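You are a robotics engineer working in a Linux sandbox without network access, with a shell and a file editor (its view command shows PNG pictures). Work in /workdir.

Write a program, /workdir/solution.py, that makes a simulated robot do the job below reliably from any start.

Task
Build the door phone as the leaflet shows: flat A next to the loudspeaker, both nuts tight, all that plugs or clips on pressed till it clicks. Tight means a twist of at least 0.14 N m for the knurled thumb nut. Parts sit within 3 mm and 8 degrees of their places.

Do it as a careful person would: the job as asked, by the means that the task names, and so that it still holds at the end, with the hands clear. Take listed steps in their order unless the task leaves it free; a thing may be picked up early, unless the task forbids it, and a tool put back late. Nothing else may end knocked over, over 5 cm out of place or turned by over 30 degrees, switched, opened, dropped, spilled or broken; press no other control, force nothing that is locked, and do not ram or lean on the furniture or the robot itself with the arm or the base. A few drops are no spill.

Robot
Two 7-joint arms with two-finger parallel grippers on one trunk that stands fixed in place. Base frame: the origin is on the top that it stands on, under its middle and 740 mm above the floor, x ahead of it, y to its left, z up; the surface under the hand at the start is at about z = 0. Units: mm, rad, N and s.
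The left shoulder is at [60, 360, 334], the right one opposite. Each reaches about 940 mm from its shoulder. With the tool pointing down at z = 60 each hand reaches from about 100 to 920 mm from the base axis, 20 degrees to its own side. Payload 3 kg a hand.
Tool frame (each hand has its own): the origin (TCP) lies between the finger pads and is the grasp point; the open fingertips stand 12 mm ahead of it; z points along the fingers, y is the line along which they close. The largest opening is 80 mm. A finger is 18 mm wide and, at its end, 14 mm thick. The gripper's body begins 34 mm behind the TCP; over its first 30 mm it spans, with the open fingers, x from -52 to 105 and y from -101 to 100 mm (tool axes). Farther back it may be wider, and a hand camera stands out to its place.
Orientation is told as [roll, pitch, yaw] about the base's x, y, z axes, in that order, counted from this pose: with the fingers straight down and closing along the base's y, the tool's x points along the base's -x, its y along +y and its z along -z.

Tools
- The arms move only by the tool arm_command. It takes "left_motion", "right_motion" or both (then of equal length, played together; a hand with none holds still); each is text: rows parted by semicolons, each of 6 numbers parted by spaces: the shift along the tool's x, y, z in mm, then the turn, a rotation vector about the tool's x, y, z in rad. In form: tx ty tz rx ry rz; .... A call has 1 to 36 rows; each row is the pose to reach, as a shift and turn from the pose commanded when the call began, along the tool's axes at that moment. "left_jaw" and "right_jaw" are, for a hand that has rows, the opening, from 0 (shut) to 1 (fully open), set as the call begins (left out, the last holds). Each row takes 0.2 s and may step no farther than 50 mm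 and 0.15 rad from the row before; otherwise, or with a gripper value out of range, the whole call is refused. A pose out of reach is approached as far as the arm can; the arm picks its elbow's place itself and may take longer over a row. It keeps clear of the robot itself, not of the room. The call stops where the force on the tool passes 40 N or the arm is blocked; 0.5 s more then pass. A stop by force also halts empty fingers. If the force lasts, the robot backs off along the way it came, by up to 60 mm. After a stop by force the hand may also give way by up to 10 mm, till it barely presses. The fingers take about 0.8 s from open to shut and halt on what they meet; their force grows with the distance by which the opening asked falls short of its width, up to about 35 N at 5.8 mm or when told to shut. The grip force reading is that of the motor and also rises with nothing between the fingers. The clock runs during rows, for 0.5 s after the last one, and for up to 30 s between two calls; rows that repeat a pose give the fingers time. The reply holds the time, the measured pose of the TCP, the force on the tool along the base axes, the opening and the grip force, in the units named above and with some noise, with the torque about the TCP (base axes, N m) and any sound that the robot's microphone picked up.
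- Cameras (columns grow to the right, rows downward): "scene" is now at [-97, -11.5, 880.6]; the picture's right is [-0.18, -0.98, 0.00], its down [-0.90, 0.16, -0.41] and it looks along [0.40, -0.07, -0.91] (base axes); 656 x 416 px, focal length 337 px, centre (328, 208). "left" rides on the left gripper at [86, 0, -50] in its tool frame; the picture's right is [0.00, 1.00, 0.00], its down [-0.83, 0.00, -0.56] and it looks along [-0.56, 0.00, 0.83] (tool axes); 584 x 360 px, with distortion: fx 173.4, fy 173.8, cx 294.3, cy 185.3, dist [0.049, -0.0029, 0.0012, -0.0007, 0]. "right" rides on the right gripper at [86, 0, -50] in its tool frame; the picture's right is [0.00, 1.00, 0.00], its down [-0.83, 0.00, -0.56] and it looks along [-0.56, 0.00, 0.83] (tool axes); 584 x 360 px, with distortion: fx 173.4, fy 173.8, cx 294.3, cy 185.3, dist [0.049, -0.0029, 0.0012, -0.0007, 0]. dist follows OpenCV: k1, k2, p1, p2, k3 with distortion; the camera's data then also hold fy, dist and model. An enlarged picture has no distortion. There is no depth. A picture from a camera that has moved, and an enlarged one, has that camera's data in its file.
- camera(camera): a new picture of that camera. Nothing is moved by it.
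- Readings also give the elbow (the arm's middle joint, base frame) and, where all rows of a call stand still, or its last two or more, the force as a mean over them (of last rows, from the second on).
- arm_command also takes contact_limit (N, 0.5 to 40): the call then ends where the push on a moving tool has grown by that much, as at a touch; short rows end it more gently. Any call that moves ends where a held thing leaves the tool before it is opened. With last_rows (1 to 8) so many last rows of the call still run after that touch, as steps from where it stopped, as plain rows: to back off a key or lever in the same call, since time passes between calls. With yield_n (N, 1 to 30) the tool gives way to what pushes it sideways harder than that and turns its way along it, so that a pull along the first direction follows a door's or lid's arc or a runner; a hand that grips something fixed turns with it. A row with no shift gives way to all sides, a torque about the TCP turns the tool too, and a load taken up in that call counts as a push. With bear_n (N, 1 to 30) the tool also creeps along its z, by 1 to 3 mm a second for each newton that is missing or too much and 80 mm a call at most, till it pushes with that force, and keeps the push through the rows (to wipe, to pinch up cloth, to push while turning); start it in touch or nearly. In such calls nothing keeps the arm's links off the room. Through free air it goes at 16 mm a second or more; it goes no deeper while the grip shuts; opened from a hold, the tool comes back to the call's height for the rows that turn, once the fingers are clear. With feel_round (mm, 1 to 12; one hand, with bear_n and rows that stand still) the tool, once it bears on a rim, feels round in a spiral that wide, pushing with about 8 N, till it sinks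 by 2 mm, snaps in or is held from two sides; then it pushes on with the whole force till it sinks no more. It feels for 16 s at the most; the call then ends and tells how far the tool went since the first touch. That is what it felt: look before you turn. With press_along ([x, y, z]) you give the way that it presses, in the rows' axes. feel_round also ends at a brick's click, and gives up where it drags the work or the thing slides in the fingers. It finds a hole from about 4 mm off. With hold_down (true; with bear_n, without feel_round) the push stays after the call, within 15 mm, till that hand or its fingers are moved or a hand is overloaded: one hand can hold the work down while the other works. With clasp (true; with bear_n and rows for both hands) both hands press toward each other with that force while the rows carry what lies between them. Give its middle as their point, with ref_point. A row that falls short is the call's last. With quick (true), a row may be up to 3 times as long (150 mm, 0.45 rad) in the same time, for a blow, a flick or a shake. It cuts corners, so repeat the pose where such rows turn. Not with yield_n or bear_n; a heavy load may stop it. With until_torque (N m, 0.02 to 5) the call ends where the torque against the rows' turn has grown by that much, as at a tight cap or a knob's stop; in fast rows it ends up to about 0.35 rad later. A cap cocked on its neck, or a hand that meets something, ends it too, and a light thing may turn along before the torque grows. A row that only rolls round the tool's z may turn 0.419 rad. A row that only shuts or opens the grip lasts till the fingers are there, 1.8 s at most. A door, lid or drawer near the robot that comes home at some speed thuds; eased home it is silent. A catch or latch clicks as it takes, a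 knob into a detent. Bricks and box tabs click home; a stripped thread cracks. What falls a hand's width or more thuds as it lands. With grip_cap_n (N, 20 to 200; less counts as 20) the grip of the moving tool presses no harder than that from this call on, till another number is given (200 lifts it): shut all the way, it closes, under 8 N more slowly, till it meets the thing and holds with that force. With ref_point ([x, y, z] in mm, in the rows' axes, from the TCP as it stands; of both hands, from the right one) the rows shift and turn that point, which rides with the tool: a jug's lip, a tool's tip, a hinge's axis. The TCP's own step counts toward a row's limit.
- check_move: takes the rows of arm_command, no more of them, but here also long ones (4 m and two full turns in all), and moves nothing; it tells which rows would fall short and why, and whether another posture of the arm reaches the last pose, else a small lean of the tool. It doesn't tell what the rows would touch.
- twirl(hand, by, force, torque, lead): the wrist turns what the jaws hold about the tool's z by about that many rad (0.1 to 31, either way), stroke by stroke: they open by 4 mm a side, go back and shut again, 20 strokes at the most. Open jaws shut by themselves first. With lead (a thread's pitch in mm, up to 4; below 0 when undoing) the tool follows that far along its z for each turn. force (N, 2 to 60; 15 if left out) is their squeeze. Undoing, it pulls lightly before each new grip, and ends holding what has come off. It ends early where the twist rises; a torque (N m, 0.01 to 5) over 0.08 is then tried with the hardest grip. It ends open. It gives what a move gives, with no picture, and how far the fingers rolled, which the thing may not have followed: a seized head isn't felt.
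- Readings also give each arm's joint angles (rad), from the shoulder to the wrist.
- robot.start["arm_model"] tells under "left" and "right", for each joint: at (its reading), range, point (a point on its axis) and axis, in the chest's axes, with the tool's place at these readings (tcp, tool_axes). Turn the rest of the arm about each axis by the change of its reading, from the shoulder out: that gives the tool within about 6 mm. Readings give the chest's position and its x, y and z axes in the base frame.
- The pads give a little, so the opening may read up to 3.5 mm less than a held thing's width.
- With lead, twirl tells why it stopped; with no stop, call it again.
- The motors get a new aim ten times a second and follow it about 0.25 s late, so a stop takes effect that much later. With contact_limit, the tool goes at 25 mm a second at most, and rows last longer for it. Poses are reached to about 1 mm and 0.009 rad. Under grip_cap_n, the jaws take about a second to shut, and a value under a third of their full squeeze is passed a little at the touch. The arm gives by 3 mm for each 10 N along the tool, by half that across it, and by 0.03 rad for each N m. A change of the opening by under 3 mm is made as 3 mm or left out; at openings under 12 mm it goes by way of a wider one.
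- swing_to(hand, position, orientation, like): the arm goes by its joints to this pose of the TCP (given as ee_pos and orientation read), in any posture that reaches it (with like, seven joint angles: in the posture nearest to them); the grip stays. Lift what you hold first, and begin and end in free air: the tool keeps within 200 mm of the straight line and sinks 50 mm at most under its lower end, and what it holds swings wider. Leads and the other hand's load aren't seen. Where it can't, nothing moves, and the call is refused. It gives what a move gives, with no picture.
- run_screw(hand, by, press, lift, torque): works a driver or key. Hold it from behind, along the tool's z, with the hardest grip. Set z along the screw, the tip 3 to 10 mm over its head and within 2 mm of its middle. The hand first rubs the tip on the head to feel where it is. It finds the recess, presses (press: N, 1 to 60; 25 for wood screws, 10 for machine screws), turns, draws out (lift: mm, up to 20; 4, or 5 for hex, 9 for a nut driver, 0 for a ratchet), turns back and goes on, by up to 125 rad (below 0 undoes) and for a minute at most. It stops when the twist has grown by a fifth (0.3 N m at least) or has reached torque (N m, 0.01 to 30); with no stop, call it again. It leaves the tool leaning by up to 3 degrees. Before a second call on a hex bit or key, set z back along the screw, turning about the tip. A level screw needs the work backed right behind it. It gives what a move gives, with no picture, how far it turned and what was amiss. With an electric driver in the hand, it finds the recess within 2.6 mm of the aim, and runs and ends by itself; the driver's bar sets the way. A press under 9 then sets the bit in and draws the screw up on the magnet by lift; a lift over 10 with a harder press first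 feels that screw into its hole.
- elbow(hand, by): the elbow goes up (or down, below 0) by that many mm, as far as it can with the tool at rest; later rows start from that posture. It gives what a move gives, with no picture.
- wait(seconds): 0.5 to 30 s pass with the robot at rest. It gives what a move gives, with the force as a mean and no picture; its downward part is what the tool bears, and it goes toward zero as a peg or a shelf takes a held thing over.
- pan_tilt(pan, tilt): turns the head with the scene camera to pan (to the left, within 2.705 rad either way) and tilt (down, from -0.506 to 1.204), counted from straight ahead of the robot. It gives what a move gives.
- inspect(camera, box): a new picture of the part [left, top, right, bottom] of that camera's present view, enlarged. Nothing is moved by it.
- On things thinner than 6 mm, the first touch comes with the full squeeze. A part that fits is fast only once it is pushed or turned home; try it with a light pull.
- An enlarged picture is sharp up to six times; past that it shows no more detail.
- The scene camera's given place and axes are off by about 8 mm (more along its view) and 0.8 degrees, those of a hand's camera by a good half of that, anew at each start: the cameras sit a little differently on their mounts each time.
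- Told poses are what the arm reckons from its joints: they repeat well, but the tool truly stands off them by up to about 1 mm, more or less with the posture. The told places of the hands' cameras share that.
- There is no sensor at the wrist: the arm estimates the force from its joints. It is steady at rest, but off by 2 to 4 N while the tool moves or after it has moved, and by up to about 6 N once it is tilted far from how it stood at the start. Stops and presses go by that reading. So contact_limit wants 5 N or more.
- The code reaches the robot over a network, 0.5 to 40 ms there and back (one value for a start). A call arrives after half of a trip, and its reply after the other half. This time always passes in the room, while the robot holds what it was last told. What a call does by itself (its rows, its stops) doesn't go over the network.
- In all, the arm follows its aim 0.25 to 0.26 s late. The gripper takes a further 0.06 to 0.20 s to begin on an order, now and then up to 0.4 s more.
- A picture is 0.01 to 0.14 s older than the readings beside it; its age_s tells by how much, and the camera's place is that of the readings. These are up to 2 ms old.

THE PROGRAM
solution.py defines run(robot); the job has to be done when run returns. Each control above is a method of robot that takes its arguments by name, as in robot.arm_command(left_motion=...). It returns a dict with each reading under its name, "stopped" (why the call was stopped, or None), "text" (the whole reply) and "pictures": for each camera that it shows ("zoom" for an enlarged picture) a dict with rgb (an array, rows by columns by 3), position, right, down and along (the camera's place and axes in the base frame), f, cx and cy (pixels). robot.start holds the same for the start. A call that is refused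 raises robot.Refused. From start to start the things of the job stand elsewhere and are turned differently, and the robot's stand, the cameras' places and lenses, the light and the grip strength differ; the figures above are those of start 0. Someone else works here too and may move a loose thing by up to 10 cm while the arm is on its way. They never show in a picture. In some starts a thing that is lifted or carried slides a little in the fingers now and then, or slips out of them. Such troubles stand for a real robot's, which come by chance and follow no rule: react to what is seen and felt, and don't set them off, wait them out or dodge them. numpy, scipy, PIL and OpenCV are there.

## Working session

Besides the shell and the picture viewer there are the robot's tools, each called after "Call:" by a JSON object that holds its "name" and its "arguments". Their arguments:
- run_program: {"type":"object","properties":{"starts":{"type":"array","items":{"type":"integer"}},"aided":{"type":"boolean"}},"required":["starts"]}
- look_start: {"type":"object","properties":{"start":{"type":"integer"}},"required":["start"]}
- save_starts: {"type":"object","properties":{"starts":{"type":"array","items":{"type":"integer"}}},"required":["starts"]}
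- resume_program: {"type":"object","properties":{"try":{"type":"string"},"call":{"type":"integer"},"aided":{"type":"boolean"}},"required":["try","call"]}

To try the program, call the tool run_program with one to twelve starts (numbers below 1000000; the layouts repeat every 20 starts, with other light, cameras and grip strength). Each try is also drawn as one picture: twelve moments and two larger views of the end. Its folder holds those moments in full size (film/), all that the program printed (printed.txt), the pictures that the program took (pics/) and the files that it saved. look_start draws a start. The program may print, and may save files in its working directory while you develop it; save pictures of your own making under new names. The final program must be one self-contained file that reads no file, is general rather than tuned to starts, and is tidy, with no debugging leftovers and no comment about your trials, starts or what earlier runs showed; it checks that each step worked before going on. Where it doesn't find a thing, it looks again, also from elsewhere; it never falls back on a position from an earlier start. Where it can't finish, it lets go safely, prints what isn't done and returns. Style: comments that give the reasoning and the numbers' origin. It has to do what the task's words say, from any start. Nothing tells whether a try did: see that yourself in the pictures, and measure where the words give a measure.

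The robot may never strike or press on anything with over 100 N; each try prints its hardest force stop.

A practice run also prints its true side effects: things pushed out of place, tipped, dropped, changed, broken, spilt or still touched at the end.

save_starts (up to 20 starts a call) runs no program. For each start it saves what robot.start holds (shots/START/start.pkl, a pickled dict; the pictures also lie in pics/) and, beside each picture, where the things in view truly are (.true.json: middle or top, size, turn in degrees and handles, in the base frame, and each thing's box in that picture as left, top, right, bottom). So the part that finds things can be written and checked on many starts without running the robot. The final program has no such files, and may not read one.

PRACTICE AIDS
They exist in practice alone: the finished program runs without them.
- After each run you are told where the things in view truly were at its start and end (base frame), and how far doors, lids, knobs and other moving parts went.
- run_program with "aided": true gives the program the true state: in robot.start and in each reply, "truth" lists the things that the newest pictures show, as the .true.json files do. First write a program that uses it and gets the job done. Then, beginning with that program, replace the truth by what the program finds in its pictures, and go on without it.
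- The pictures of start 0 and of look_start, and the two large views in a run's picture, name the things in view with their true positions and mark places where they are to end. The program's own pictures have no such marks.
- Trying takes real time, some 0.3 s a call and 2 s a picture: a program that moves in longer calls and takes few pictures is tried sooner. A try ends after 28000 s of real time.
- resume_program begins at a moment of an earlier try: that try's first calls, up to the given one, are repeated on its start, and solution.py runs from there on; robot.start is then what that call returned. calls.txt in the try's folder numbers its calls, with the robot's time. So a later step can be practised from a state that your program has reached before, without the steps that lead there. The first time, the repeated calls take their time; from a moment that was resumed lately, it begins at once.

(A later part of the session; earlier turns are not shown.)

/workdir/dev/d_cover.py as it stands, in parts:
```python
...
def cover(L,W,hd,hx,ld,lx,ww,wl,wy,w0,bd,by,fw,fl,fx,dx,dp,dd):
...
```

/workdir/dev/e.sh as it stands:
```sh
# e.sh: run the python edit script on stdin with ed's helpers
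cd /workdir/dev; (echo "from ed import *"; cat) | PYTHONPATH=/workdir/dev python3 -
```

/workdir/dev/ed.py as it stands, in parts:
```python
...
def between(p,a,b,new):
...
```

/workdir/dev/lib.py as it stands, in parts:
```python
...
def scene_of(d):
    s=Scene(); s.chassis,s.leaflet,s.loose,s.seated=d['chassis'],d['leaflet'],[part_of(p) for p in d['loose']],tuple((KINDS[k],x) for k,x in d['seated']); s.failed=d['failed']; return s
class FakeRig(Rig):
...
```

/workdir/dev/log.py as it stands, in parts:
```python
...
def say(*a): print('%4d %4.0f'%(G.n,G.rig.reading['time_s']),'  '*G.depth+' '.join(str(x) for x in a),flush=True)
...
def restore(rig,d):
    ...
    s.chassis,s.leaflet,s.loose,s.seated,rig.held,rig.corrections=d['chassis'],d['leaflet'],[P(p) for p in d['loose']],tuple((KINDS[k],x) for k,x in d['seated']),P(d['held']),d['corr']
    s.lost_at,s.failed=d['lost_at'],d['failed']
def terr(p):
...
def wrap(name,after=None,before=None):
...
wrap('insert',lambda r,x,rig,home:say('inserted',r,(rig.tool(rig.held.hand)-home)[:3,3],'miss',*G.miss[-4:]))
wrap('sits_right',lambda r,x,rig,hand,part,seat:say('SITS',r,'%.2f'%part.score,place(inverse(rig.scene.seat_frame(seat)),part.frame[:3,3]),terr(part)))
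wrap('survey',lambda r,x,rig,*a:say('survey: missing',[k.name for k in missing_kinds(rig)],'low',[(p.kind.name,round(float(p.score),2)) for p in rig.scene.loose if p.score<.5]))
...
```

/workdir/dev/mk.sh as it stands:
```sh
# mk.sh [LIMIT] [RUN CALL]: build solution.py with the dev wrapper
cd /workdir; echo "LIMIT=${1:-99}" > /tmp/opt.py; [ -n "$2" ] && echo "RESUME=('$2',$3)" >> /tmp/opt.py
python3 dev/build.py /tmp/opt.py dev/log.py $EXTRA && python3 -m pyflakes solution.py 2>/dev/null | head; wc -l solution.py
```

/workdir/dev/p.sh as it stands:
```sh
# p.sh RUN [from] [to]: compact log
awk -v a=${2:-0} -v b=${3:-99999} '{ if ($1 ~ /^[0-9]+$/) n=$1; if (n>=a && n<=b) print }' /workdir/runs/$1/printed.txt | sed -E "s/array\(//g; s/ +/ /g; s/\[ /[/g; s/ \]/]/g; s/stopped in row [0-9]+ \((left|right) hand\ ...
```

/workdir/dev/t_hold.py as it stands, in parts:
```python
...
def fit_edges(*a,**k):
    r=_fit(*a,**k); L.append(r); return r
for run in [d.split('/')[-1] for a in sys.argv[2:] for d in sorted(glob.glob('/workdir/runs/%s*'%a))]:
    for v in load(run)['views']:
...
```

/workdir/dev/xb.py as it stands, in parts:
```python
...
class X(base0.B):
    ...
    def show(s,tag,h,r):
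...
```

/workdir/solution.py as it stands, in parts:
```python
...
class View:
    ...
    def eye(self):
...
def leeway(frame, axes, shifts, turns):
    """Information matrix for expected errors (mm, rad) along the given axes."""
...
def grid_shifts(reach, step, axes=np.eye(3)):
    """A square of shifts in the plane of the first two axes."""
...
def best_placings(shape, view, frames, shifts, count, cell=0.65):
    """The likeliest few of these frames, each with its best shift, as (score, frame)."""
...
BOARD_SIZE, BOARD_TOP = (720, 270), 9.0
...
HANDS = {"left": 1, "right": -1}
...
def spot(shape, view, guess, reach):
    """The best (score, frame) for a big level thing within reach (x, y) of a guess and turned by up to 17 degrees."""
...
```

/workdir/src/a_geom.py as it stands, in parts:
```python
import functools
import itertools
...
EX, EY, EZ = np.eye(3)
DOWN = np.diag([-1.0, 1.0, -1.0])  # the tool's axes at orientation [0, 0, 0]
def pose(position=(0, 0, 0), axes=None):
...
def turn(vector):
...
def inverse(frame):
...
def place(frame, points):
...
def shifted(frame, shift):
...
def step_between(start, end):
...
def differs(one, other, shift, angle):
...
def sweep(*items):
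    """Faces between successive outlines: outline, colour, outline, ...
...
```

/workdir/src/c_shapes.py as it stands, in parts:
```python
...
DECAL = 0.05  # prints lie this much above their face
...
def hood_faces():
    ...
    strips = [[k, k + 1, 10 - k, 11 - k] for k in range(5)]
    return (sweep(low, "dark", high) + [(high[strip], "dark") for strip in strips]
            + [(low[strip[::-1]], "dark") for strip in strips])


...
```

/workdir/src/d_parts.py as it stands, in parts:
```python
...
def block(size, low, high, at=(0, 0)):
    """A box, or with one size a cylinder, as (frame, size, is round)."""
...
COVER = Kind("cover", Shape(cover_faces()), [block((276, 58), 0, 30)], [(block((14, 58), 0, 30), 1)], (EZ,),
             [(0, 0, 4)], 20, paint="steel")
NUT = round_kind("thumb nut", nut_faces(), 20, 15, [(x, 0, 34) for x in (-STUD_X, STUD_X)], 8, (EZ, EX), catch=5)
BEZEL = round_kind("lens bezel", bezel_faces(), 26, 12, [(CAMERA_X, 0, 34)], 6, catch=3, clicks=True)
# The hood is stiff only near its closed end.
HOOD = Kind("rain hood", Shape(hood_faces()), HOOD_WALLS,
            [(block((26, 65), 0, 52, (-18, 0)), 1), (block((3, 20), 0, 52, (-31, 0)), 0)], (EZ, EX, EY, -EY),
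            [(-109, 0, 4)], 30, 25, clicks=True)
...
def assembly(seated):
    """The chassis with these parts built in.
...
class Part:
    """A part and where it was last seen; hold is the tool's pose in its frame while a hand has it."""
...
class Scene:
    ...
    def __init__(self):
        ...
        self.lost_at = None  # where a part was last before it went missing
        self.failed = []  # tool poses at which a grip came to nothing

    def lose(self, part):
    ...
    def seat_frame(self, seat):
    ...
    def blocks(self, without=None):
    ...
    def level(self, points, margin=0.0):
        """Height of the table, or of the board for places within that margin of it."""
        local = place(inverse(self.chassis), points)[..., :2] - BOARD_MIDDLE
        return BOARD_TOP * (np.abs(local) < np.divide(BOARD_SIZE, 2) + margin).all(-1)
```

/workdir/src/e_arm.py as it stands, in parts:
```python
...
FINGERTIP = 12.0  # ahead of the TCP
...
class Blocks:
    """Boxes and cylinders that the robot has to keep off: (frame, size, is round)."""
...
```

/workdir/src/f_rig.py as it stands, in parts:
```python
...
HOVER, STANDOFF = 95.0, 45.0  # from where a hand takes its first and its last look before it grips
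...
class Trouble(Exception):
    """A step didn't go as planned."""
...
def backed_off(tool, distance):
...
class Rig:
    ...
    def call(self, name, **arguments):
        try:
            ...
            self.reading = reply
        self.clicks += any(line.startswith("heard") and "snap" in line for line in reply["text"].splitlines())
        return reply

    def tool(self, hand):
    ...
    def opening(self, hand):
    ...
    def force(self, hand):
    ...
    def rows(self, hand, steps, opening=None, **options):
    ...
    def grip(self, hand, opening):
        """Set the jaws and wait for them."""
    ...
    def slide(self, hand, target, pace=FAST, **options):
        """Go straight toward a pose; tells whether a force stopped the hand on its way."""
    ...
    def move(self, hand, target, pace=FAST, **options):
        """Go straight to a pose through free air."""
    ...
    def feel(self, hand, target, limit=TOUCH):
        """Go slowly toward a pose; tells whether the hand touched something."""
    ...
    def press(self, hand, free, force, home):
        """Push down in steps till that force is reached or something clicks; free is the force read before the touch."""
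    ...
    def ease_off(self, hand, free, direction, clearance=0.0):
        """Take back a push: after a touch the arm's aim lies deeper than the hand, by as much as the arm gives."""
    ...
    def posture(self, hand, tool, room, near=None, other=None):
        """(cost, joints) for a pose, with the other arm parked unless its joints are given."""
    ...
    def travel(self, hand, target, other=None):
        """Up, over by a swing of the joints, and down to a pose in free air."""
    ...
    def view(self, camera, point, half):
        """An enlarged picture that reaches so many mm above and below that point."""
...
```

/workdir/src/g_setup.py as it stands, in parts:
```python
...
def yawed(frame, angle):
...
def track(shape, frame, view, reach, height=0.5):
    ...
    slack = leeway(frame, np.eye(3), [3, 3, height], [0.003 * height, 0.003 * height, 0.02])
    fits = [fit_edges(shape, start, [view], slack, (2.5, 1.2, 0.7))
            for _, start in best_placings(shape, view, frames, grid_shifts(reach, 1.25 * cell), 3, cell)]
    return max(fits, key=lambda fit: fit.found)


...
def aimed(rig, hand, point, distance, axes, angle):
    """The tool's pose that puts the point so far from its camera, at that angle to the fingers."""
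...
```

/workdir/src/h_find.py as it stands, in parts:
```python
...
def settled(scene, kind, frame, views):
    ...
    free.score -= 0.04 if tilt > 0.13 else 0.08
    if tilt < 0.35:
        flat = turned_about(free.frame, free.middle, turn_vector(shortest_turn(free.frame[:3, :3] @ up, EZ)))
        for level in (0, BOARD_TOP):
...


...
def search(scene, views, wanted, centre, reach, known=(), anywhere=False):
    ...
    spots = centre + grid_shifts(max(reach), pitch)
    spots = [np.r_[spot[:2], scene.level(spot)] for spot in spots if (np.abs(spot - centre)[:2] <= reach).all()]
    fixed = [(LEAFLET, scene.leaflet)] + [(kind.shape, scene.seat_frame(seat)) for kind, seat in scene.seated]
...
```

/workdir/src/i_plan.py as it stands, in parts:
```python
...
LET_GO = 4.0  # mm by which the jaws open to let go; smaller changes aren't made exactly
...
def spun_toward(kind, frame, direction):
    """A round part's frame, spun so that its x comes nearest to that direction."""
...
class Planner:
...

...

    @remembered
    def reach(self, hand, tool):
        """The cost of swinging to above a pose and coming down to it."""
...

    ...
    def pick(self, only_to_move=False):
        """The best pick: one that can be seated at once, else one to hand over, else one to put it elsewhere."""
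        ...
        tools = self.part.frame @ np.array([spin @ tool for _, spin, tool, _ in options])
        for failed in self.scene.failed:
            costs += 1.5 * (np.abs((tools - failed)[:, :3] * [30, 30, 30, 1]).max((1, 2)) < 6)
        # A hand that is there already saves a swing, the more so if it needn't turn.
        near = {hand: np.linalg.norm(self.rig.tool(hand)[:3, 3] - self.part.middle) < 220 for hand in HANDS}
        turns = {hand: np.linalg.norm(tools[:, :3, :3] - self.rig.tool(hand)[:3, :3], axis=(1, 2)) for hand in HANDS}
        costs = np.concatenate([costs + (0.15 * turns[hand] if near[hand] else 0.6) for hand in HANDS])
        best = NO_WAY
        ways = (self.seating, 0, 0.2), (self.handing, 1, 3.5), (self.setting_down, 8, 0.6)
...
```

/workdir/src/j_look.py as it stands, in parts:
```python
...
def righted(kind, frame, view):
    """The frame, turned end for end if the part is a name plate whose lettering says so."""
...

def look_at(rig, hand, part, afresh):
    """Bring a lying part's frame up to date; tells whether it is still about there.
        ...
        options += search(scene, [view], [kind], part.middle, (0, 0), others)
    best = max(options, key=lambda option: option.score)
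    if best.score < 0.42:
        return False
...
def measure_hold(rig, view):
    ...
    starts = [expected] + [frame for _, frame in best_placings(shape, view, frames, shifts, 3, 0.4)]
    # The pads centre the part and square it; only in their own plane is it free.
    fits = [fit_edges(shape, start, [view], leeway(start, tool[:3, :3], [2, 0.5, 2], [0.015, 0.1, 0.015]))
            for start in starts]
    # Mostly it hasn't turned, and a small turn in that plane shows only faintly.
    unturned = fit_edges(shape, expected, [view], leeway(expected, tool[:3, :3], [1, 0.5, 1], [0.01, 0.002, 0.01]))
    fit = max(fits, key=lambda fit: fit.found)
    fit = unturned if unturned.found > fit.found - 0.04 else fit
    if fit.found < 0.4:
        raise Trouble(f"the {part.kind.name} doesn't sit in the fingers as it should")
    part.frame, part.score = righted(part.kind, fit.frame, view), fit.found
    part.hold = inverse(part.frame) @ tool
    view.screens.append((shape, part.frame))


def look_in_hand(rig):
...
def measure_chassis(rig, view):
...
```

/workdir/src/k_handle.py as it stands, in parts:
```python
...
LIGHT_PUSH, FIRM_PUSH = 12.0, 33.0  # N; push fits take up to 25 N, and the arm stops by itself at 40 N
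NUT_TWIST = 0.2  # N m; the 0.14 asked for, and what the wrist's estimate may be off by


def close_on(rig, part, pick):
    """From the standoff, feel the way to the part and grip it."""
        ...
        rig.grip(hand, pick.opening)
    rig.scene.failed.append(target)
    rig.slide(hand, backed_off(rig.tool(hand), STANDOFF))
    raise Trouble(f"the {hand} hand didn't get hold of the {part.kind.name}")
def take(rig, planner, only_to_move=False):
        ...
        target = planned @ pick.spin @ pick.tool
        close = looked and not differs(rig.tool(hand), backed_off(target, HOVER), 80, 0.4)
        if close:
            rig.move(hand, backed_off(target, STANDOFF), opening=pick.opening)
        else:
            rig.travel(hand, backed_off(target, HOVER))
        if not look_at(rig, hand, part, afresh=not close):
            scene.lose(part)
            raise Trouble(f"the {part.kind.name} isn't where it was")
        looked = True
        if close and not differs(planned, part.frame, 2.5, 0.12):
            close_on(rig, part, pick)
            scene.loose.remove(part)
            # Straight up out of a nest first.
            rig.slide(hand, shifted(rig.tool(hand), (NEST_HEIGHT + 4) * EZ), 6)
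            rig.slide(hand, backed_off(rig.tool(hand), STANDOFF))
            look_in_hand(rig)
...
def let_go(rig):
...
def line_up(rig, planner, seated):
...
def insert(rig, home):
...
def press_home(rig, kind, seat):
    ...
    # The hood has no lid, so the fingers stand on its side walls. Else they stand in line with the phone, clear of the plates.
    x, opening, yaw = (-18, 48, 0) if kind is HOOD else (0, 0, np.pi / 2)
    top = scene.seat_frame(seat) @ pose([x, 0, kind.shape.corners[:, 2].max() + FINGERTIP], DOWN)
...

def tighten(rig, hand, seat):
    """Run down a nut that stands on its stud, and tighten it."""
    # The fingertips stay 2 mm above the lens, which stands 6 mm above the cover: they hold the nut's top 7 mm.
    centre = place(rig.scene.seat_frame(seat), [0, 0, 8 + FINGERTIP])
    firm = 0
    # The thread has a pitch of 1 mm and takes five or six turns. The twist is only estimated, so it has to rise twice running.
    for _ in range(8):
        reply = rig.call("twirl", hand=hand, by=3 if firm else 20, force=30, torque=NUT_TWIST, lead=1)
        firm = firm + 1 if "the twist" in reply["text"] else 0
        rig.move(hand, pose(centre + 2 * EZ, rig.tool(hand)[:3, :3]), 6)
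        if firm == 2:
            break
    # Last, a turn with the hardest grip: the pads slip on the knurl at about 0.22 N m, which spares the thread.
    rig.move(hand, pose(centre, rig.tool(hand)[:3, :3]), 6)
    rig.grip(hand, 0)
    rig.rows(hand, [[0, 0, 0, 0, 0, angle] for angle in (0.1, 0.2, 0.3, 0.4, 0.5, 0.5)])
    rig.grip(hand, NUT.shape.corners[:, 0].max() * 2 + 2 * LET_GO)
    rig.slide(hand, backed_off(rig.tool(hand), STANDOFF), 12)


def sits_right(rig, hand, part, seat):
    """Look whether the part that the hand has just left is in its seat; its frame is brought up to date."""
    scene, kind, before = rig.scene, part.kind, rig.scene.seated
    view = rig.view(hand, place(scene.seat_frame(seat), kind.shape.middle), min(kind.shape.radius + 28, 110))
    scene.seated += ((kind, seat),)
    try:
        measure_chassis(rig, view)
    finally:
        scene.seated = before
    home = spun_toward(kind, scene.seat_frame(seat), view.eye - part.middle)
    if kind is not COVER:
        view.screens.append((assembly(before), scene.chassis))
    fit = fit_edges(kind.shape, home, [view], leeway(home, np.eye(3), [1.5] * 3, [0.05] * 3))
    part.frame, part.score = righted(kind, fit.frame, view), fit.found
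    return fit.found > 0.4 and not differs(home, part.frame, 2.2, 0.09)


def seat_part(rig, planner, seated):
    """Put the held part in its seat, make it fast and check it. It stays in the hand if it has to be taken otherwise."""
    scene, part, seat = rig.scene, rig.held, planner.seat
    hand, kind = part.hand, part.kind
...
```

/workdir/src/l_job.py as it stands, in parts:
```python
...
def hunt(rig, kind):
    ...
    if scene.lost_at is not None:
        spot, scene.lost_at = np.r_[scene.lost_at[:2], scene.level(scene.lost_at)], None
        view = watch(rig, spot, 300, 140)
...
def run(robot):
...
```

```bash
cd /workdir/dev; sed -i 's/^for run in \[d.split/import lib; lib.fit_edges=fit_edges\nfor run in [d.split/' t_hold.py; export OPENBLAS_NUM_THREADS=1; python3 t_hold.py hood 028 029_start5 029_start8 | cut -c1-200
bash e.sh <<'EOF'
sub('src/c_shapes.py',('''    return (sweep(low, "dark", high) + [(high[strip], "dark") for strip in strips]
            + [(low[strip[::-1]], "dark") for strip in strips])''','''    # Grooves set the end wall off from the side walls.
    end_wall = np.array([[-32.5 - DECAL, y, z] for y, z in ((29.7, 0), (-29.7, 0), (-29.5, 52), (29.5, 52))])
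    return (sweep(low, "dark", high) + [(high[strip], "dark") for strip in strips]
            + [(low[strip[::-1]], "dark") for strip in strips] + [(end_wall, "dark")])'''))
EOF
echo; python3 t_hold.py hood 028 029_start5 029_start8 | cut -c1-200
```

```text
start7 775 0.84 err [ 0.   0.1 -0.2] 0.84 [ 0.4   0.33 -0.01] | 0.66 [ 3.56 -6.67  0.07] | 0.59 [ 1.   -2.74  0.06] | 0.77 [ 1.96 -2.78  0.02] | 0.76 [ 0.13  0.02 -0.  ]
start7 780 0.79 err [-0.2  0.4  0. ] 0.79 [0.01 0.02 0.  ] | 0.60 [-0.78  0.02  0.04] | 0.79 [0.01 0.02 0.  ] | 0.48 [-1.9  -5.17  0.22] | 0.79 [0.03 0.05 0.  ]
start7 784 0.80 err [-0.3 -0.2 -0.1] 0.80 [ 0.08 -0.08  0.  ] | 0.55 [-1.43 -1.63  0.04] | 0.53 [ 0.4  -9.87  0.17] | 0.61 [-0.68 -0.11  0.04] | 0.80 [0.14 0.02 0.  ]
start5 575 0.84 err [-0.5 -0.   0.3] 0.84 [ 0.38  0.27 -0.02] | 0.84 [ 0.38  0.27 -0.02] | 0.61 [ 1.4  -0.18 -0.05] | 0.84 [ 0.37  0.3  -0.02] | 0.72 [-0.07  0.02 -0.  ]
start5 579 0.81 err [-0.3 -0.4 -0.3] 0.81 [-1.08 -0.45  0.  ] | 0.81 [-1.09 -0.45  0.  ] | 0.71 [ 0.51 -3.83  0.03] | 0.62 [ 2.11 -7.83  0.07] | 0.81 [-1.06 -0.43 -0.  ]
start5 584 0.79 err [-0.6 -0.4  0. ] 0.79 [0.03 0.26 0.  ] | 0.79 [0.03 0.26 0.  ] | 0.47 [-1.75 -5.55  0.23] | 0.61 [-0.9   0.67  0.04] | 0.79 [0.07 0.33 0.  ]
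start8 610 0.78 err [-0.1 -0.7 -0.4] 0.78 [ 0.91  0.   -0.01] | 0.62 [ 4.1  -7.29  0.09] | 0.65 [ 3.71 -6.17  0.07] | 0.58 [ 0.12 -0.06  0.02] | 0.72 [ 0.61 -0.34 -0.  ]
start8 615 0.71 err [-0.5 -2.2 -3.1] 0.71 [ 1.52 -2.51  0.03] | 0.71 [ 1.55 -2.6   0.03] | 0.71 [ 1.55 -2.54  0.03] | 0.71 [ 1.52 -2.53  0.03] | 0.53 [ 1.91 -0.94  0.  ]
start8 619 0.71 err [-0.5 -2.  -3.3] 0.71 [ 0.14 -0.2   0.  ] | 0.71 [ 0.14 -0.2   0.  ] | 0.71 [ 0.15 -0.26  0.  ] | 0.56 [-2.55 -4.43  0.11] | 0.71 [ 0.16 -0.08  0.  ]

start7 775 0.85 err [ 0.   0.1 -0.2] 0.85 [ 0.47  0.36 -0.01] | 0.66 [ 3.45 -6.27  0.07] | 0.64 [ 0.94 -2.6   0.06] | 0.76 [ 1.95 -2.71  0.02] | 0.78 [ 0.32 -0.01 -0.  ]
start7 780 0.79 err [-0.2  0.4  0. ] 0.79 [ 0.1   0.05 -0.  ] | 0.79 [ 0.1   0.05 -0.  ] | 0.62 [ 3.09 -6.83  0.08] | 0.67 [-0.77  0.13  0.04] | 0.79 [ 0.1   0.04 -0.  ]
start7 784 0.80 err [-0.3 -0.3 -0.1] 0.81 [ 0.15 -0.09  0.  ] | 0.59 [-1.44 -1.82  0.05] | 0.81 [ 0.15 -0.09  0.  ] | 0.68 [-0.67 -0.05  0.04] | 0.80 [0.18 0.01 0.  ]
start5 575 0.84 err [-0.6 -0.1  0.3] 0.84 [ 0.43  0.29 -0.02] | 0.84 [ 0.46  0.29 -0.02] | 0.84 [ 0.43  0.29 -0.02] | 0.84 [ 0.43  0.32 -0.02] | 0.74 [ 0.14 -0.01 -0.  ]
start5 579 0.80 err [-0.3 -0.4 -0.3] 0.81 [-1.02 -0.43 -0.  ] | 0.80 [-1.02 -0.43 -0.  ] | 0.61 [ 1.95 -7.39  0.07] | 0.54 [ 1.23 -7.89  0.11] | 0.80 [-1.02 -0.44 -0.  ]
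start5 584 0.78 err [-0.6 -0.4  0. ] 0.78 [-0.05  0.24  0.01] | 0.78 [-0.05  0.24  0.01] | 0.60 [-2.08 -1.41  0.05] | 0.67 [-0.87  0.69  0.04] | 0.78 [0.11 0.32 0.  ]
start8 610 0.80 err [-0.1 -0.6 -0.3] 0.80 [ 1.03  0.03 -0.01] | 0.63 [ 3.91 -6.71  0.08] | 0.64 [ 3.69 -6.11  0.07] | 0.66 [ 0.21 -0.16  0.02] | 0.73 [ 0.87 -0.34 -0.  ]
start8 615 0.73 err [ 0.4  0.2 -0.3] 0.73 [0.02 0.29 0.  ] | 0.70 [ 1.55 -2.69  0.04] | 0.70 [ 1.54 -2.62  0.04] | 0.58 [ 2.31 -2.5   0.  ] | 0.73 [ 0.05  0.29 -0.  ]
start8 619 0.70 err [-0.5 -1.9 -3.2] 0.71 [ 0.11 -0.25  0.01] | 0.71 [ 0.11 -0.25  0.01] | 0.60 [-2.56 -4.33  0.1 ] | 0.60 [-2.42 -4.75  0.11] | 0.70 [0.03 0.04 0.  ]
```

```bash
cd /workdir/dev; grep -n "40\b.* N\|force on the tool passed\|stopped" ../runs/029_start8/printed.txt | grep -v "TOUCH\|twist" | head -5 | cut -c1-200; bash e.sh <<'EOF'
between('src/j_look.py','''    # The pads centre the part and square it; only in''','''    if fit.found < 0.4:
        raise Trouble(f"the {part.kind.name} doesn't sit in''','''    # The pads centre the part and square it; only in their own plane is it free.
    fits = [fit_edges(shape, start, [view], leeway(start, tool[:3, :3], [2, 0.5, 2], [0.015, 0.1, 0.015]))
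            for start in starts]
    unturned = leeway(expected, tool[:3, :3], [1, 0.5, 1], [0.01, 0.002, 0.01])
    fits += [fit_edges(shape, expected, [view], unturned, reaches) for reaches in ((2.5, 1.2, 0.7), (0.9, 0.7))]

    def merit(fit):
        """Mostly it hasn't moved, and a small turn or a shift along the sight shows only faintly."""
        step = step_between(expected, fit.frame)
        return fit.found - min(0.015 * np.linalg.norm(step[:3]), 0.05) - min(3 * np.linalg.norm(step[3:]), 0.04)

    fit = max(fits, key=merit)
''')
sub('src/g_setup.py',('''    fits = [fit_edges(shape, start, [view], slack, (2.5, 1.2, 0.7))
            for _, start in best_placings(shape, view, frames, grid_shifts(reach, 1.25 * cell), 3, cell)]
    return max(fits, key=lambda fit: fit.found)''','''    starts = [frame] + [start for _, start in best_placings(shape, view, frames, grid_shifts(reach, 1.25 * cell), 3, cell)]
    return max((fit_edges(shape, start, [view], slack) for start in starts), key=lambda fit: fit.found)'''))
EOF
cat > x_hood.py <<'EOF'

def build_in(rig,kind,seat):
    if kind is not HOOD: return
    sc=rig.scene; hand='right'; F=sc.seat_frame(seat)
    def prod(x,opening,force,y=0):
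        home=F@pose([x,y,52+FINGERTIP],DOWN); home=min((home,yawed(home,np.pi)),key=lambda T:np.linalg.norm(T[:3,:3]-rig.tool(hand)[:3,:3]))
        rig.move(hand,shifted(home,15*EZ)); rig.grip(hand,opening); free=rig.force(hand); rig.feel(hand,shifted(home,-EZ))
        for f in (10,20,30,force):
            rig.press(hand,free,f,shifted(home,-2*EZ))
        rig.ease_off(hand,free,-EZ); rig.slide(hand,shifted(home,15*EZ)); say('prod',x,opening,force,rig.clicks)
    T0=rig.tool(hand)
    try:
        for yaw,tip in ((0,0.5),):
            P=place(F,[-32,0,0]); 
            for ax in (turn(EX*-0.6)@turn(EZ*np.pi/2)@DOWN,turn(EX*-0.6)@turn(-EZ*np.pi/2)@DOWN):
                T=aimed(rig,hand,P,170,ax,0.6); c=rig.posture(hand,T,Blocks(sc.blocks()))[0]; say(T[:3,3],c)
                if c<np.inf and T[2,3]>70: rig.travel(hand,T); rig.view(hand,P,20)
    except Trouble as t: say(t)
    rig.travel(hand,T0)
    for a in ((-18,48,39),(-31,0,35),(-8,48,35)):
        if not rig.clicks: prod(*a)
    raise Trouble('done')
EOF
cd ..; EXTRA=dev/x_hood.py bash dev/mk.sh 99 029_start8 660
```

```text
203: 514  737 > twirl l [340.   51.8  62. ] F [-0.6  0.2 -0.6] stopped: the force on the tool passed its limit at 40 N (the readings are from after the stop); the commanded pose is now the measured on
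2523 solution.py
```

Call:
{"name": "resume_program", "arguments": {"try": "runs/029_start8", "call": 660, "aided": true}}

```text
start 8: the program ran to its end; ended at 1301 s after 55 calls; force stops 2, the hardest at 63 N; side effects: none; picture: runs/031_start8/film.png
truly, at the start (base frame, mm): round loudspeaker middle [320.0, 120.0, 17.0], turned -90.0 degrees; red name plate middle [354.0, -328.0, 22.0], turned 12.0 degrees; yellow name plate middle [310.0, -460.0, 7.0], turned 97.0 degrees; teal name plate middle [411.0, -189.0, 22.0], turned 47.0 degrees; door phone cover middle [475.0, -70.0, 24.0], turned -90.0 degrees; camera module middle [215.0, 194.0, 15.0], turned -145.0 degrees; fob reader middle [258.0, 121.0, 19.0], turned 20.0 degrees; steel bell push middle [423.0, -51.0, 16.0], turned -113.0 degrees; steel bell push middle [318.0, -486.0, 6.0], turned -99.0 degrees; steel bell push middle [416.0, -383.0, 16.0], turned 101.0 degrees; knurled thumb nut middle [390.0, -255.0, 17.0], turned -4.0 degrees; knurled thumb nut middle [413.0, -327.0, 17.0], turned 125.0 degrees; lens bezel middle [383.0, -490.0, 6.0], turned -19.0 degrees; rain hood middle [415.0, 166.0, 35.0], turned 77.0 degrees; door phone leaflet middle [637.0, 41.0, 133.0], turned -91.0 degrees; green job board middle [390.0, -70.0, 9.0], turned -90.0 degrees
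truly, at the end (base frame, mm): round loudspeaker middle [342.0, -21.0, 27.0], turned -44.0 degrees; red name plate middle [350.0, -61.0, 33.0], turned -90.0 degrees; yellow name plate middle [350.0, -93.0, 33.0], turned -90.0 degrees; teal name plate middle [350.0, -125.0, 33.0], turned -90.0 degrees; door phone cover middle [342.0, -69.0, 28.0], turned -90.0 degrees; steel bell push middle [326.0, -92.0, 33.0], turned -14.0 degrees; steel bell push middle [326.0, -124.0, 33.0], turned 15.0 degrees; steel bell push middle [326.0, -60.0, 33.0], turned 16.0 degrees; knurled thumb nut middle [342.0, 54.0, 50.0], turned -157.0 degrees; knurled thumb nut middle [341.0, -190.0, 50.0], turned -117.0 degrees; lens bezel middle [342.0, 21.0, 50.0], turned 104.0 degrees; rain hood middle [342.0, 41.0, 39.0], turned -90.0 degrees
 660 1225 [339.   117.87  95.67] 0.013751789061158363
 664 1228 [344.18 133.16  85.21] 0.08509007288315219
 675 1248 pressed 10 F [-1.7 -3.3  8.4] left 3.0
 678 1252 pressed 20 F [-4.2 -6.4 18.5] left 2.8
 680 1254 pressed 30 F [-6.3 -9.4 28.4] left 2.5
 682 1257 > arm_c r [342.2  59.3  77.1] F [ 0.1 -0.5  3.7] stopped in row 3 (right hand): the force on the tool passed its limit at 41 N (the readings are from after the stop); the commanded pose is now the measured one
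 682 1257 pressed 39 F [0.9 0.  4.6] left 3.1
 684 1259 prod -18 48 39 0
 689 1266 pressed 10 F [-0.6  0.8  8.6] left 3.2
 692 1270 pressed 20 F [-3.4  1.3 19.5] left 2.7
 696 1275 pressed 30 F [-5.4  3.1 29.6] left 2.6
 698 1278 pressed 35 F [-6.   4.2 33.3] left 2.4
 700 1280 prod -31 0 35 0
 703 1284 > arm_c r [342.2  49.1  78.5] F [ 1.5 -0.5  0.9] stopped in row 6 (right hand): TOUCH, as far along as the tool got
 705 1287 pressed 10 F [ 0.8 -1.5  8.4] left 3.9
 706 1288 > arm_c r [342.1  48.9  77.1] F [ 1.9 -1.7 11.9] heard: snap
 706 1288 pressed 20 F [ 0.4 -2.5 12.2] left 3.1
 709 1292 pressed 30 F [-3.2 -7.7 28.9] left 2.6
 711 1295 pressed 35 F [-4.5 -9.5 34.2] left 2.4
 713 1297 > arm_c r [340.7  47.1  86. ] F [ 1.3  0.3 -1.7] heard: pop
 713 1297 prod -8 48 35 1
Stopped: done.
 714 1298 > arm_c r [340.4  46.9 150.4] F [ 0.9 -0.9  0.7] heard: snap
Not built in: rain hood.
 715 1301 end (1395s)
```

```bash
cd /workdir; W=330 bash dev/p.sh 029_start8 509 530 | cut -c1-330; grep -h twirl runs/029_start5/printed.txt runs/029_start8/printed.txt | sed -E 's/ +/ /g' | cut -c1-120; sed -n '513,516p' runs/029_start8/calls.txt
```

```text
 510 701 hold 0.94 change [0.03 -0.03 -0.29 0 0 0] err[0 -0.2 -0.5] tilt 0/1
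 510 701 chassis [340.13 -70.98 8.59] change [0.16 -0.12 -0.18] 0.86/140
 513 705 > arm_c l [341.5 52. 62.8] F [-1.7 -1.8 -0.2] TOUCH
 513 705 inserted True [-0.21 -0.03 5.13] miss [0.1 -0.4] [0 0.3] [-0.1 -0.1] [-0.2 0]
 514 737 > twirl l [340 51.8 62.] F [-0.6 0.2 -0.6] stopped: the force on the tool passed its limit at 40 N (the readings are from after the stop); the commanded pose is now the measured one / fingers rolled: 11.694 / strokes: 4
 517 798 > twirl l [339.2 52.1 62.] F [0.1 -1.4 -1.] fingers rolled: 17.104 / strokes: 6
 519 845 > twirl l [340 52.8 64.7] F [-3.1 0.2 -1.2] fingers rolled: 8.954 / strokes: 5 / stopped: the twist at the wrist rose to the torque asked for
 521 856 > twirl l [341. 51.3 64.7] F [-0.4 -0.7 1.1] fingers rolled: 0.017 / strokes: 2 / stopped: the twist at the wrist rose to the torque asked for
 528 863 chassis [340.17 -69.54 7.87] change [-1.44 0.02 -0.72] 0.96/159
 528 863 SITS True 0.94 [0.62 -0.21 1.27] err[0 -1.2 0.6] tilt 0/0
 528 863 == take thumb nut (1185s)
 480 701 > twirl l [339.7 102.9 61.8] F [-0.7 -0.7 0.9] fingers rolled: 19.024 / strokes: 7
 482 761 > twirl l [339.3 102.2 62.5] F [ 0.2 -0.9 0.1] fingers rolled: 15.708 / strokes: 6
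 484 794 > twirl l [340.7 102.8 64.4] F [ 0.2 -0.9 1.6] fingers rolled: 3.403 / strokes: 4 / stopped: the twist at the w
 486 806 > twirl l [340.7 102.8 64.3] F [-0.1 -0.6 0.6] fingers rolled: 0.017 / strokes: 2 / stopped: the twist at the w
 517 910 > twirl l [ 339.1 -141.5 61.3] F [-0.1 -0.8 0.6] fingers rolled: 17.628 / strokes: 7
 519 971 > twirl l [ 339. -142. 62.7] F [ 0.9 -1.4 -0.1] fingers rolled: 15.708 / strokes: 6
 521 1005 > twirl l [ 339. -141.6 64.8] F [ 0.7 -1.3 0.5] fingers rolled: 4.555 / strokes: 4 / stopped: the twist at the
 523 1017 > twirl l [ 341.1 -140. 64.7] F [ 0.8 -0.2 -0.6] fingers rolled: 0.035 / strokes: 2 / stopped: the twist at th
 514 737 > twirl l [340. 51.8 62. ] F [-0.6 0.2 -0.6] stopped: the force on the tool passed its limit at 40 N (the readi
 517 798 > twirl l [339.2 52.1 62. ] F [ 0.1 -1.4 -1. ] fingers rolled: 17.104 / strokes: 6
 519 845 > twirl l [340. 52.8 64.7] F [-3.1 0.2 -1.2] fingers rolled: 8.954 / strokes: 5 / stopped: the twist at the wri
 521 856 > twirl l [341. 51.3 64.7] F [-0.4 -0.7 1.1] fingers rolled: 0.017 / strokes: 2 / stopped: the twist at the wri
 552 958 > twirl l [ 339.6 -190.9 62. ] F [-1.3 -2.9 -1.3] fingers rolled: 20.001 / strokes: 7
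 554 1018 > twirl l [ 339.2 -191.5 62.4] F [-0.2 -1.4 -1. ] fingers rolled: 16.406 / strokes: 6
 556 1041 > twirl l [ 338.9 -191. 64.5] F [-0.7 -3. -1.7] fingers rolled: 1.117 / strokes: 3 / stopped: the twist at the
 558 1053 > twirl l [ 340.3 -191.4 64.2] F [-1.8 -0.2 -0.8] fingers rolled: 0.017 / strokes: 2 / stopped: the twist at t
513 798.6 s arm_command
514 844.6 s twirl
515 845.3 s arm_command
516 856.4 s twirl
```

```bash
cd /workdir/dev; bash e.sh <<'EOF'
sub('src/d_parts.py',('''# The hood is stiff only near its closed end.
''','''# The hood is taken over its centre of mass; pressed nearer its closed end, it tips instead of clicking.
'''),('(block((26, 65), 0, 52, (-18, 0)), 1)','(block((22, 65), 0, 52, (-11, 0)), 1)'),
('''        self.failed = []  # tool poses at which a grip came to nothing
''','''        self.failed = []  # (hand, tool pose) of the picks that came to nothing
'''),
('''        return BOARD_TOP * (np.abs(local) < np.divide(BOARD_SIZE, 2) + margin).all(-1)
''','''        return BOARD_TOP * (np.abs(local) < np.divide(BOARD_SIZE, 2) + margin).all(-1)

    def over_phone(self, point):
        return (np.abs(place(inverse(self.chassis), point)[:2]) < (142, 30)).all()

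    def ground(self, point):
        """The place under a point where a thing would lie; on the phone that is the sockets or the cover."""
        phone = 34 if any(kind is COVER for kind, _ in self.seated) else 15
        return np.r_[point[:2], self.level(point) + phone * self.over_phone(point)]
'''))
sub('src/h_find.py',('[np.r_[spot[:2], scene.level(spot)] for spot in spots if','[scene.ground(spot) for spot in spots if'),
('''    if tilt < 0.35:
        flat''','''    if tilt < 0.35 and not scene.over_phone(free.middle):
        flat'''))
sub('src/l_job.py',('np.r_[scene.lost_at[:2], scene.level(scene.lost_at)], None','scene.ground(scene.lost_at), None'))
sub('src/j_look.py',('''    best = max(options, key=lambda option: option.score)
    if best.score < 0.42:''','''    if scene.over_phone(part.middle):
        options.append(fitted_in_phone(scene, kind, part.frame, view))
    best = max(options, key=lambda option: option.score)
    if best.score < 0.42:'''),
('''def look_at(rig''','''def fitted_in_phone(scene, kind, frame, view):
    """A part that stands in the phone, fitted by those of its edges that the phone doesn't hide."""
    screens, view.screens = view.screens, view.screens + [(assembly(scene.seated), scene.chassis)] * (kind is not COVER)
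    fit = fit_edges(kind.shape, frame, [view], leeway(frame, np.eye(3), [1.5] * 3, [0.05] * 3))
    view.screens = screens
    return Part(kind, righted(kind, fit.frame, view), fit.found - 0.1)


def look_at(rig'''))
sub('src/f_rig.py',('''        self.clicks += any(line.startswith("heard") and "snap" in line for line in reply["text"].splitlines())
''','''        # A catch snaps as it takes and pops as it lets go.
        heard = "".join(line for line in reply["text"].splitlines() if line.startswith("heard"))
        self.clicks += heard.count("snap") - heard.count("pop")
'''))
sub('src/i_plan.py',('''        for failed in self.scene.failed:
            costs += 1.5 * (np.abs((tools - failed)[:, :3] * [30, 30, 30, 1]).max((1, 2)) < 6)
''',''),
('''        costs = np.concatenate([costs + (0.15 * turns[hand] if near[hand] else 0.6) for hand in HANDS])
''','''        costs = np.concatenate([costs + (0.15 * turns[hand] if near[hand] else 0.6) + self.setbacks(hand, tools)
                                for hand in HANDS])
'''),
('''    @remembered
    def onward(''','''    def setbacks(self, hand, tools):
        """The cost of being like picks that failed: within about 25 mm and 25 degrees, the more so with the same hand."""
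        return sum((1 + (hand == other)) * np.exp(-(((tools - failed)[:, :3] / [0.6, 0.6, 0.6, 25]) ** 2).sum((1, 2)))
                   for other, failed in self.scene.failed)

    @remembered
    def onward('''))
sub('src/k_handle.py',('''    rig.scene.failed.append(target)
''',''),
('''        close = looked and not differs(rig.tool(hand), backed_off(target, HOVER), 80, 0.4)
        if close:
            rig.move(hand, backed_off(target, STANDOFF), opening=pick.opening)
        else:
            rig.travel(hand, backed_off(target, HOVER))
        if not look_at(rig, hand, part, afresh=not close):
            scene.lose(part)
            raise Trouble(f"the {part.kind.name} isn't where it was")
        looked = True
        if close and not differs(planned, part.frame, 2.5, 0.12):
            close_on(rig, part, pick)
            scene.loose.remove(part)
''','''        close = looked and not differs(rig.tool(hand), backed_off(target, HOVER), 80, 0.4)
        with noting_failure(scene, hand, target):
            if close:
                rig.move(hand, backed_off(target, STANDOFF), opening=pick.opening)
            else:
                rig.travel(hand, backed_off(target, HOVER))
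        if not look_at(rig, hand, part, afresh=not close):
            scene.lose(part)
            raise Trouble(f"the {part.kind.name} isn't where it was")
        looked = True
        if close and not differs(planned, part.frame, 2.5, 0.12):
            with noting_failure(scene, hand, target):
                close_on(rig, part, pick)
            scene.loose.remove(part)
'''),
('''def close_on(''','''@contextlib.contextmanager
def noting_failure(scene, hand, target):
    """Keeps in mind a pose at which something went wrong, so that the next plan differs."""
    try:
        yield
    except Trouble:
        scene.failed.append((hand, target))
        raise


def close_on('''),
('''    x, opening, yaw = (-18, 48, 0) if''','''    x, opening, yaw = (-7, 48, 0) if'''))
sub('src/a_geom.py',('import functools','import contextlib\nimport functools'))
between('src/k_handle.py','def tighten(',None,'''def tighten(rig, hand, seat):
    """Run down a nut that stands on its stud, and tighten it; tells whether it came up firm after its full run."""
    # The fingertips stay 2 mm above the lens, which stands 6 mm above the cover: they hold the nut's top 7 mm.
    lowest = place(rig.scene.seat_frame(seat), [0, 0, 8 + FINGERTIP])
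    rig.grip(hand, NUT_SIZE + 2 * LET_GO)
    height, rolled, firm = NUT_RUN, 0, 0
    # The twist is only an estimate, so it has to rise twice running.
    for _ in range(7):
        rig.move(hand, pose(lowest + height * EZ, rig.tool(hand)[:3, :3]), 6)
        angle = 3 if firm else 20
        # The hand follows the nut down as far as it may; a stroke's worth beyond that the arm gives.
        lead = float(np.clip(height / (angle / (2 * np.pi)), 0.1, NUT_PITCH))
        reply = rig.call("twirl", hand=hand, by=angle, force=30, torque=NUT_TWIST, lead=lead)
        rolled, firm = rolled + reply["fingers rolled"], (firm + 1) * ("the twist" in reply["text"])
        height = max(height - lead * reply["fingers rolled"] / (2 * np.pi), 0)
        if firm == 2 or rig.opening(hand) < NUT_SIZE - 4:
            break
    # Last, a turn with the hardest grip: the pads slip on the knurl at about 0.22 N m, which spares the thread.
    rig.move(hand, pose(lowest, rig.tool(hand)[:3, :3]), 6, opening=NUT_SIZE + 2 * LET_GO)
    rig.grip(hand, 0)
    rig.rows(hand, [[0, 0, 0, 0, 0, angle] for angle in (0.1, 0.2, 0.3, 0.4, 0.5, 0.5)])
    rig.grip(hand, NUT_SIZE + 2 * LET_GO)
    rig.slide(hand, backed_off(rig.tool(hand), STANDOFF), 12)
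    return firm == 2 and rolled > 2 * np.pi * NUT_RUN / NUT_PITCH


def unscrew(rig, hand, part, seat):
    """Take a nut off its stud again. It is never just pulled, as that would lift the whole phone."""
    rig.feel(hand, pose(place(rig.scene.seat_frame(seat), [0, 0, 10 + FINGERTIP]), rig.tool(hand)[:3, :3]))
    for _ in range(4):
        rig.call("twirl", hand=hand, by=-20, force=35, lead=-NUT_PITCH)
        # It ends open, unless it holds what has come off.
        if rig.opening(hand) < NUT_SIZE + 2:
            break
    if abs(rig.opening(hand) - NUT_SIZE) < 3:
        rig.scene.loose.remove(part)
        rig.held, part.hand, part.hold = part, hand, pose([0, 0, 7 + FINGERTIP], DOWN)
    else:
        rig.scene.lose(part)
    rig.slide(hand, backed_off(rig.tool(hand), STANDOFF), 6)
    if rig.held:
        look_in_hand(rig)


def sits_right(rig, hand, part, seat):
    """Look whether the part that the hand has just left is in its seat; its frame is brought up to date."""
    scene, kind, before = rig.scene, part.kind, rig.scene.seated
    view = rig.view(hand, place(scene.seat_frame(seat), kind.shape.middle), min(kind.shape.radius + 28, 110))
    scene.seated += ((kind, seat),)
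    with contextlib.suppress(Trouble):
        measure_chassis(rig, view)
    scene.seated = before
    home = spun_toward(kind, scene.seat_frame(seat), view.eye - part.middle)
    seen = fitted_in_phone(scene, kind, home, view)
    part.frame, part.score = seen.frame, seen.score
    return seen.score > 0.3 and not differs(home, seen.frame, 2.2, 0.09)


def seat_part(rig, planner, seated):
    """Put the held part in its seat, make it fast and check it. It stays in the hand if it has to be taken otherwise."""
    scene, part, seat = rig.scene, rig.held, planner.seat
    hand, kind = part.hand, part.kind
    home = line_up(rig, planner, seated)
    if home is None:
        return
    clicks = rig.clicks
    if not insert(rig, home):
        rig.slide(hand, shifted(home, (kind.entry + 20) * EZ), 12)
        look_in_hand(rig)
        raise Trouble(f"the {kind.name} didn't go in")
    if kind is NUT:
        rig.held, part.frame = None, scene.seat_frame(seat)
        scene.loose.append(part)
        fast = tighten(rig, hand, seat)
    else:
        let_go(rig)
        for _ in range(2):
            if kind.clicks and rig.clicks <= clicks:
                hand = press_home(rig, kind, seat)
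        fast = rig.clicks > clicks
    # What has clicked or come up firm can only be in its place, whatever a picture seems to show.
    if not sits_right(rig, hand, part, seat) and not fast:
        if kind is NUT:
            unscrew(rig, hand, part, seat)
        raise Trouble(f"the {kind.name} doesn't sit right")
    if kind.clicks and not fast:
        raise Trouble(f"the {kind.name} didn't click")
    scene.loose.remove(part)
    scene.seated += ((kind, seat),)
''')
sub('src/k_handle.py',('''NUT_TWIST = 0.2 ''','''NUT_SIZE, NUT_PITCH, NUT_RUN = 20.0, 1.0, 4.5  # mm; the thread takes this far above the cover
NUT_TWIST = 0.2 '''))
sub('dev/log.py',("d['lost_at'],d['failed']","d['lost_at'],[f for f in d['failed'] if len(f)==2]"),
("wrap('sits_right'","wrap('tighten',lambda r,x,*a:say('tight',r))\nwrap('sits_right'"))
sub('dev/lib.py',("s.failed=d['failed']","s.failed=[f for f in d['failed'] if len(f)==2]"))
EOF
grep -n "fingers rolled\|'fingers" ../dev/*.py | head; grep -rn "fingers.rolled" ../runs/018_start0/solution.py ../runs/019_start0/solution.py ../runs/018_start0/printed.txt | head -5
```

```text
../dev/tr.py:14:        show=(not l[:1]==' ' and not l[:1].isdigit()) or max(map(abs,nums('err')))>2.4 or (' > ' in l and not any(k in l for k in('TOUCH','snap','fingers rolled'))) or any(k in l for k in('REFUSED','inserted False','SITS False','press_home','hunt','end (')) \
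../runs/019_start0/solution.py:17:        if r.get('fingers rolled',0)<28: break
../runs/018_start0/printed.txt:28:twirl [ 289.1 -192.    55.4] F [-1.2, 0.9, -0.7] w 30.9 t 153.1 | fingers rolled: 3.002 / strokes: 2
../runs/018_start0/printed.txt:29:['fingers rolled: 3.002', 'strokes: 2'] [-0.04, -0.05, -0.1]
```

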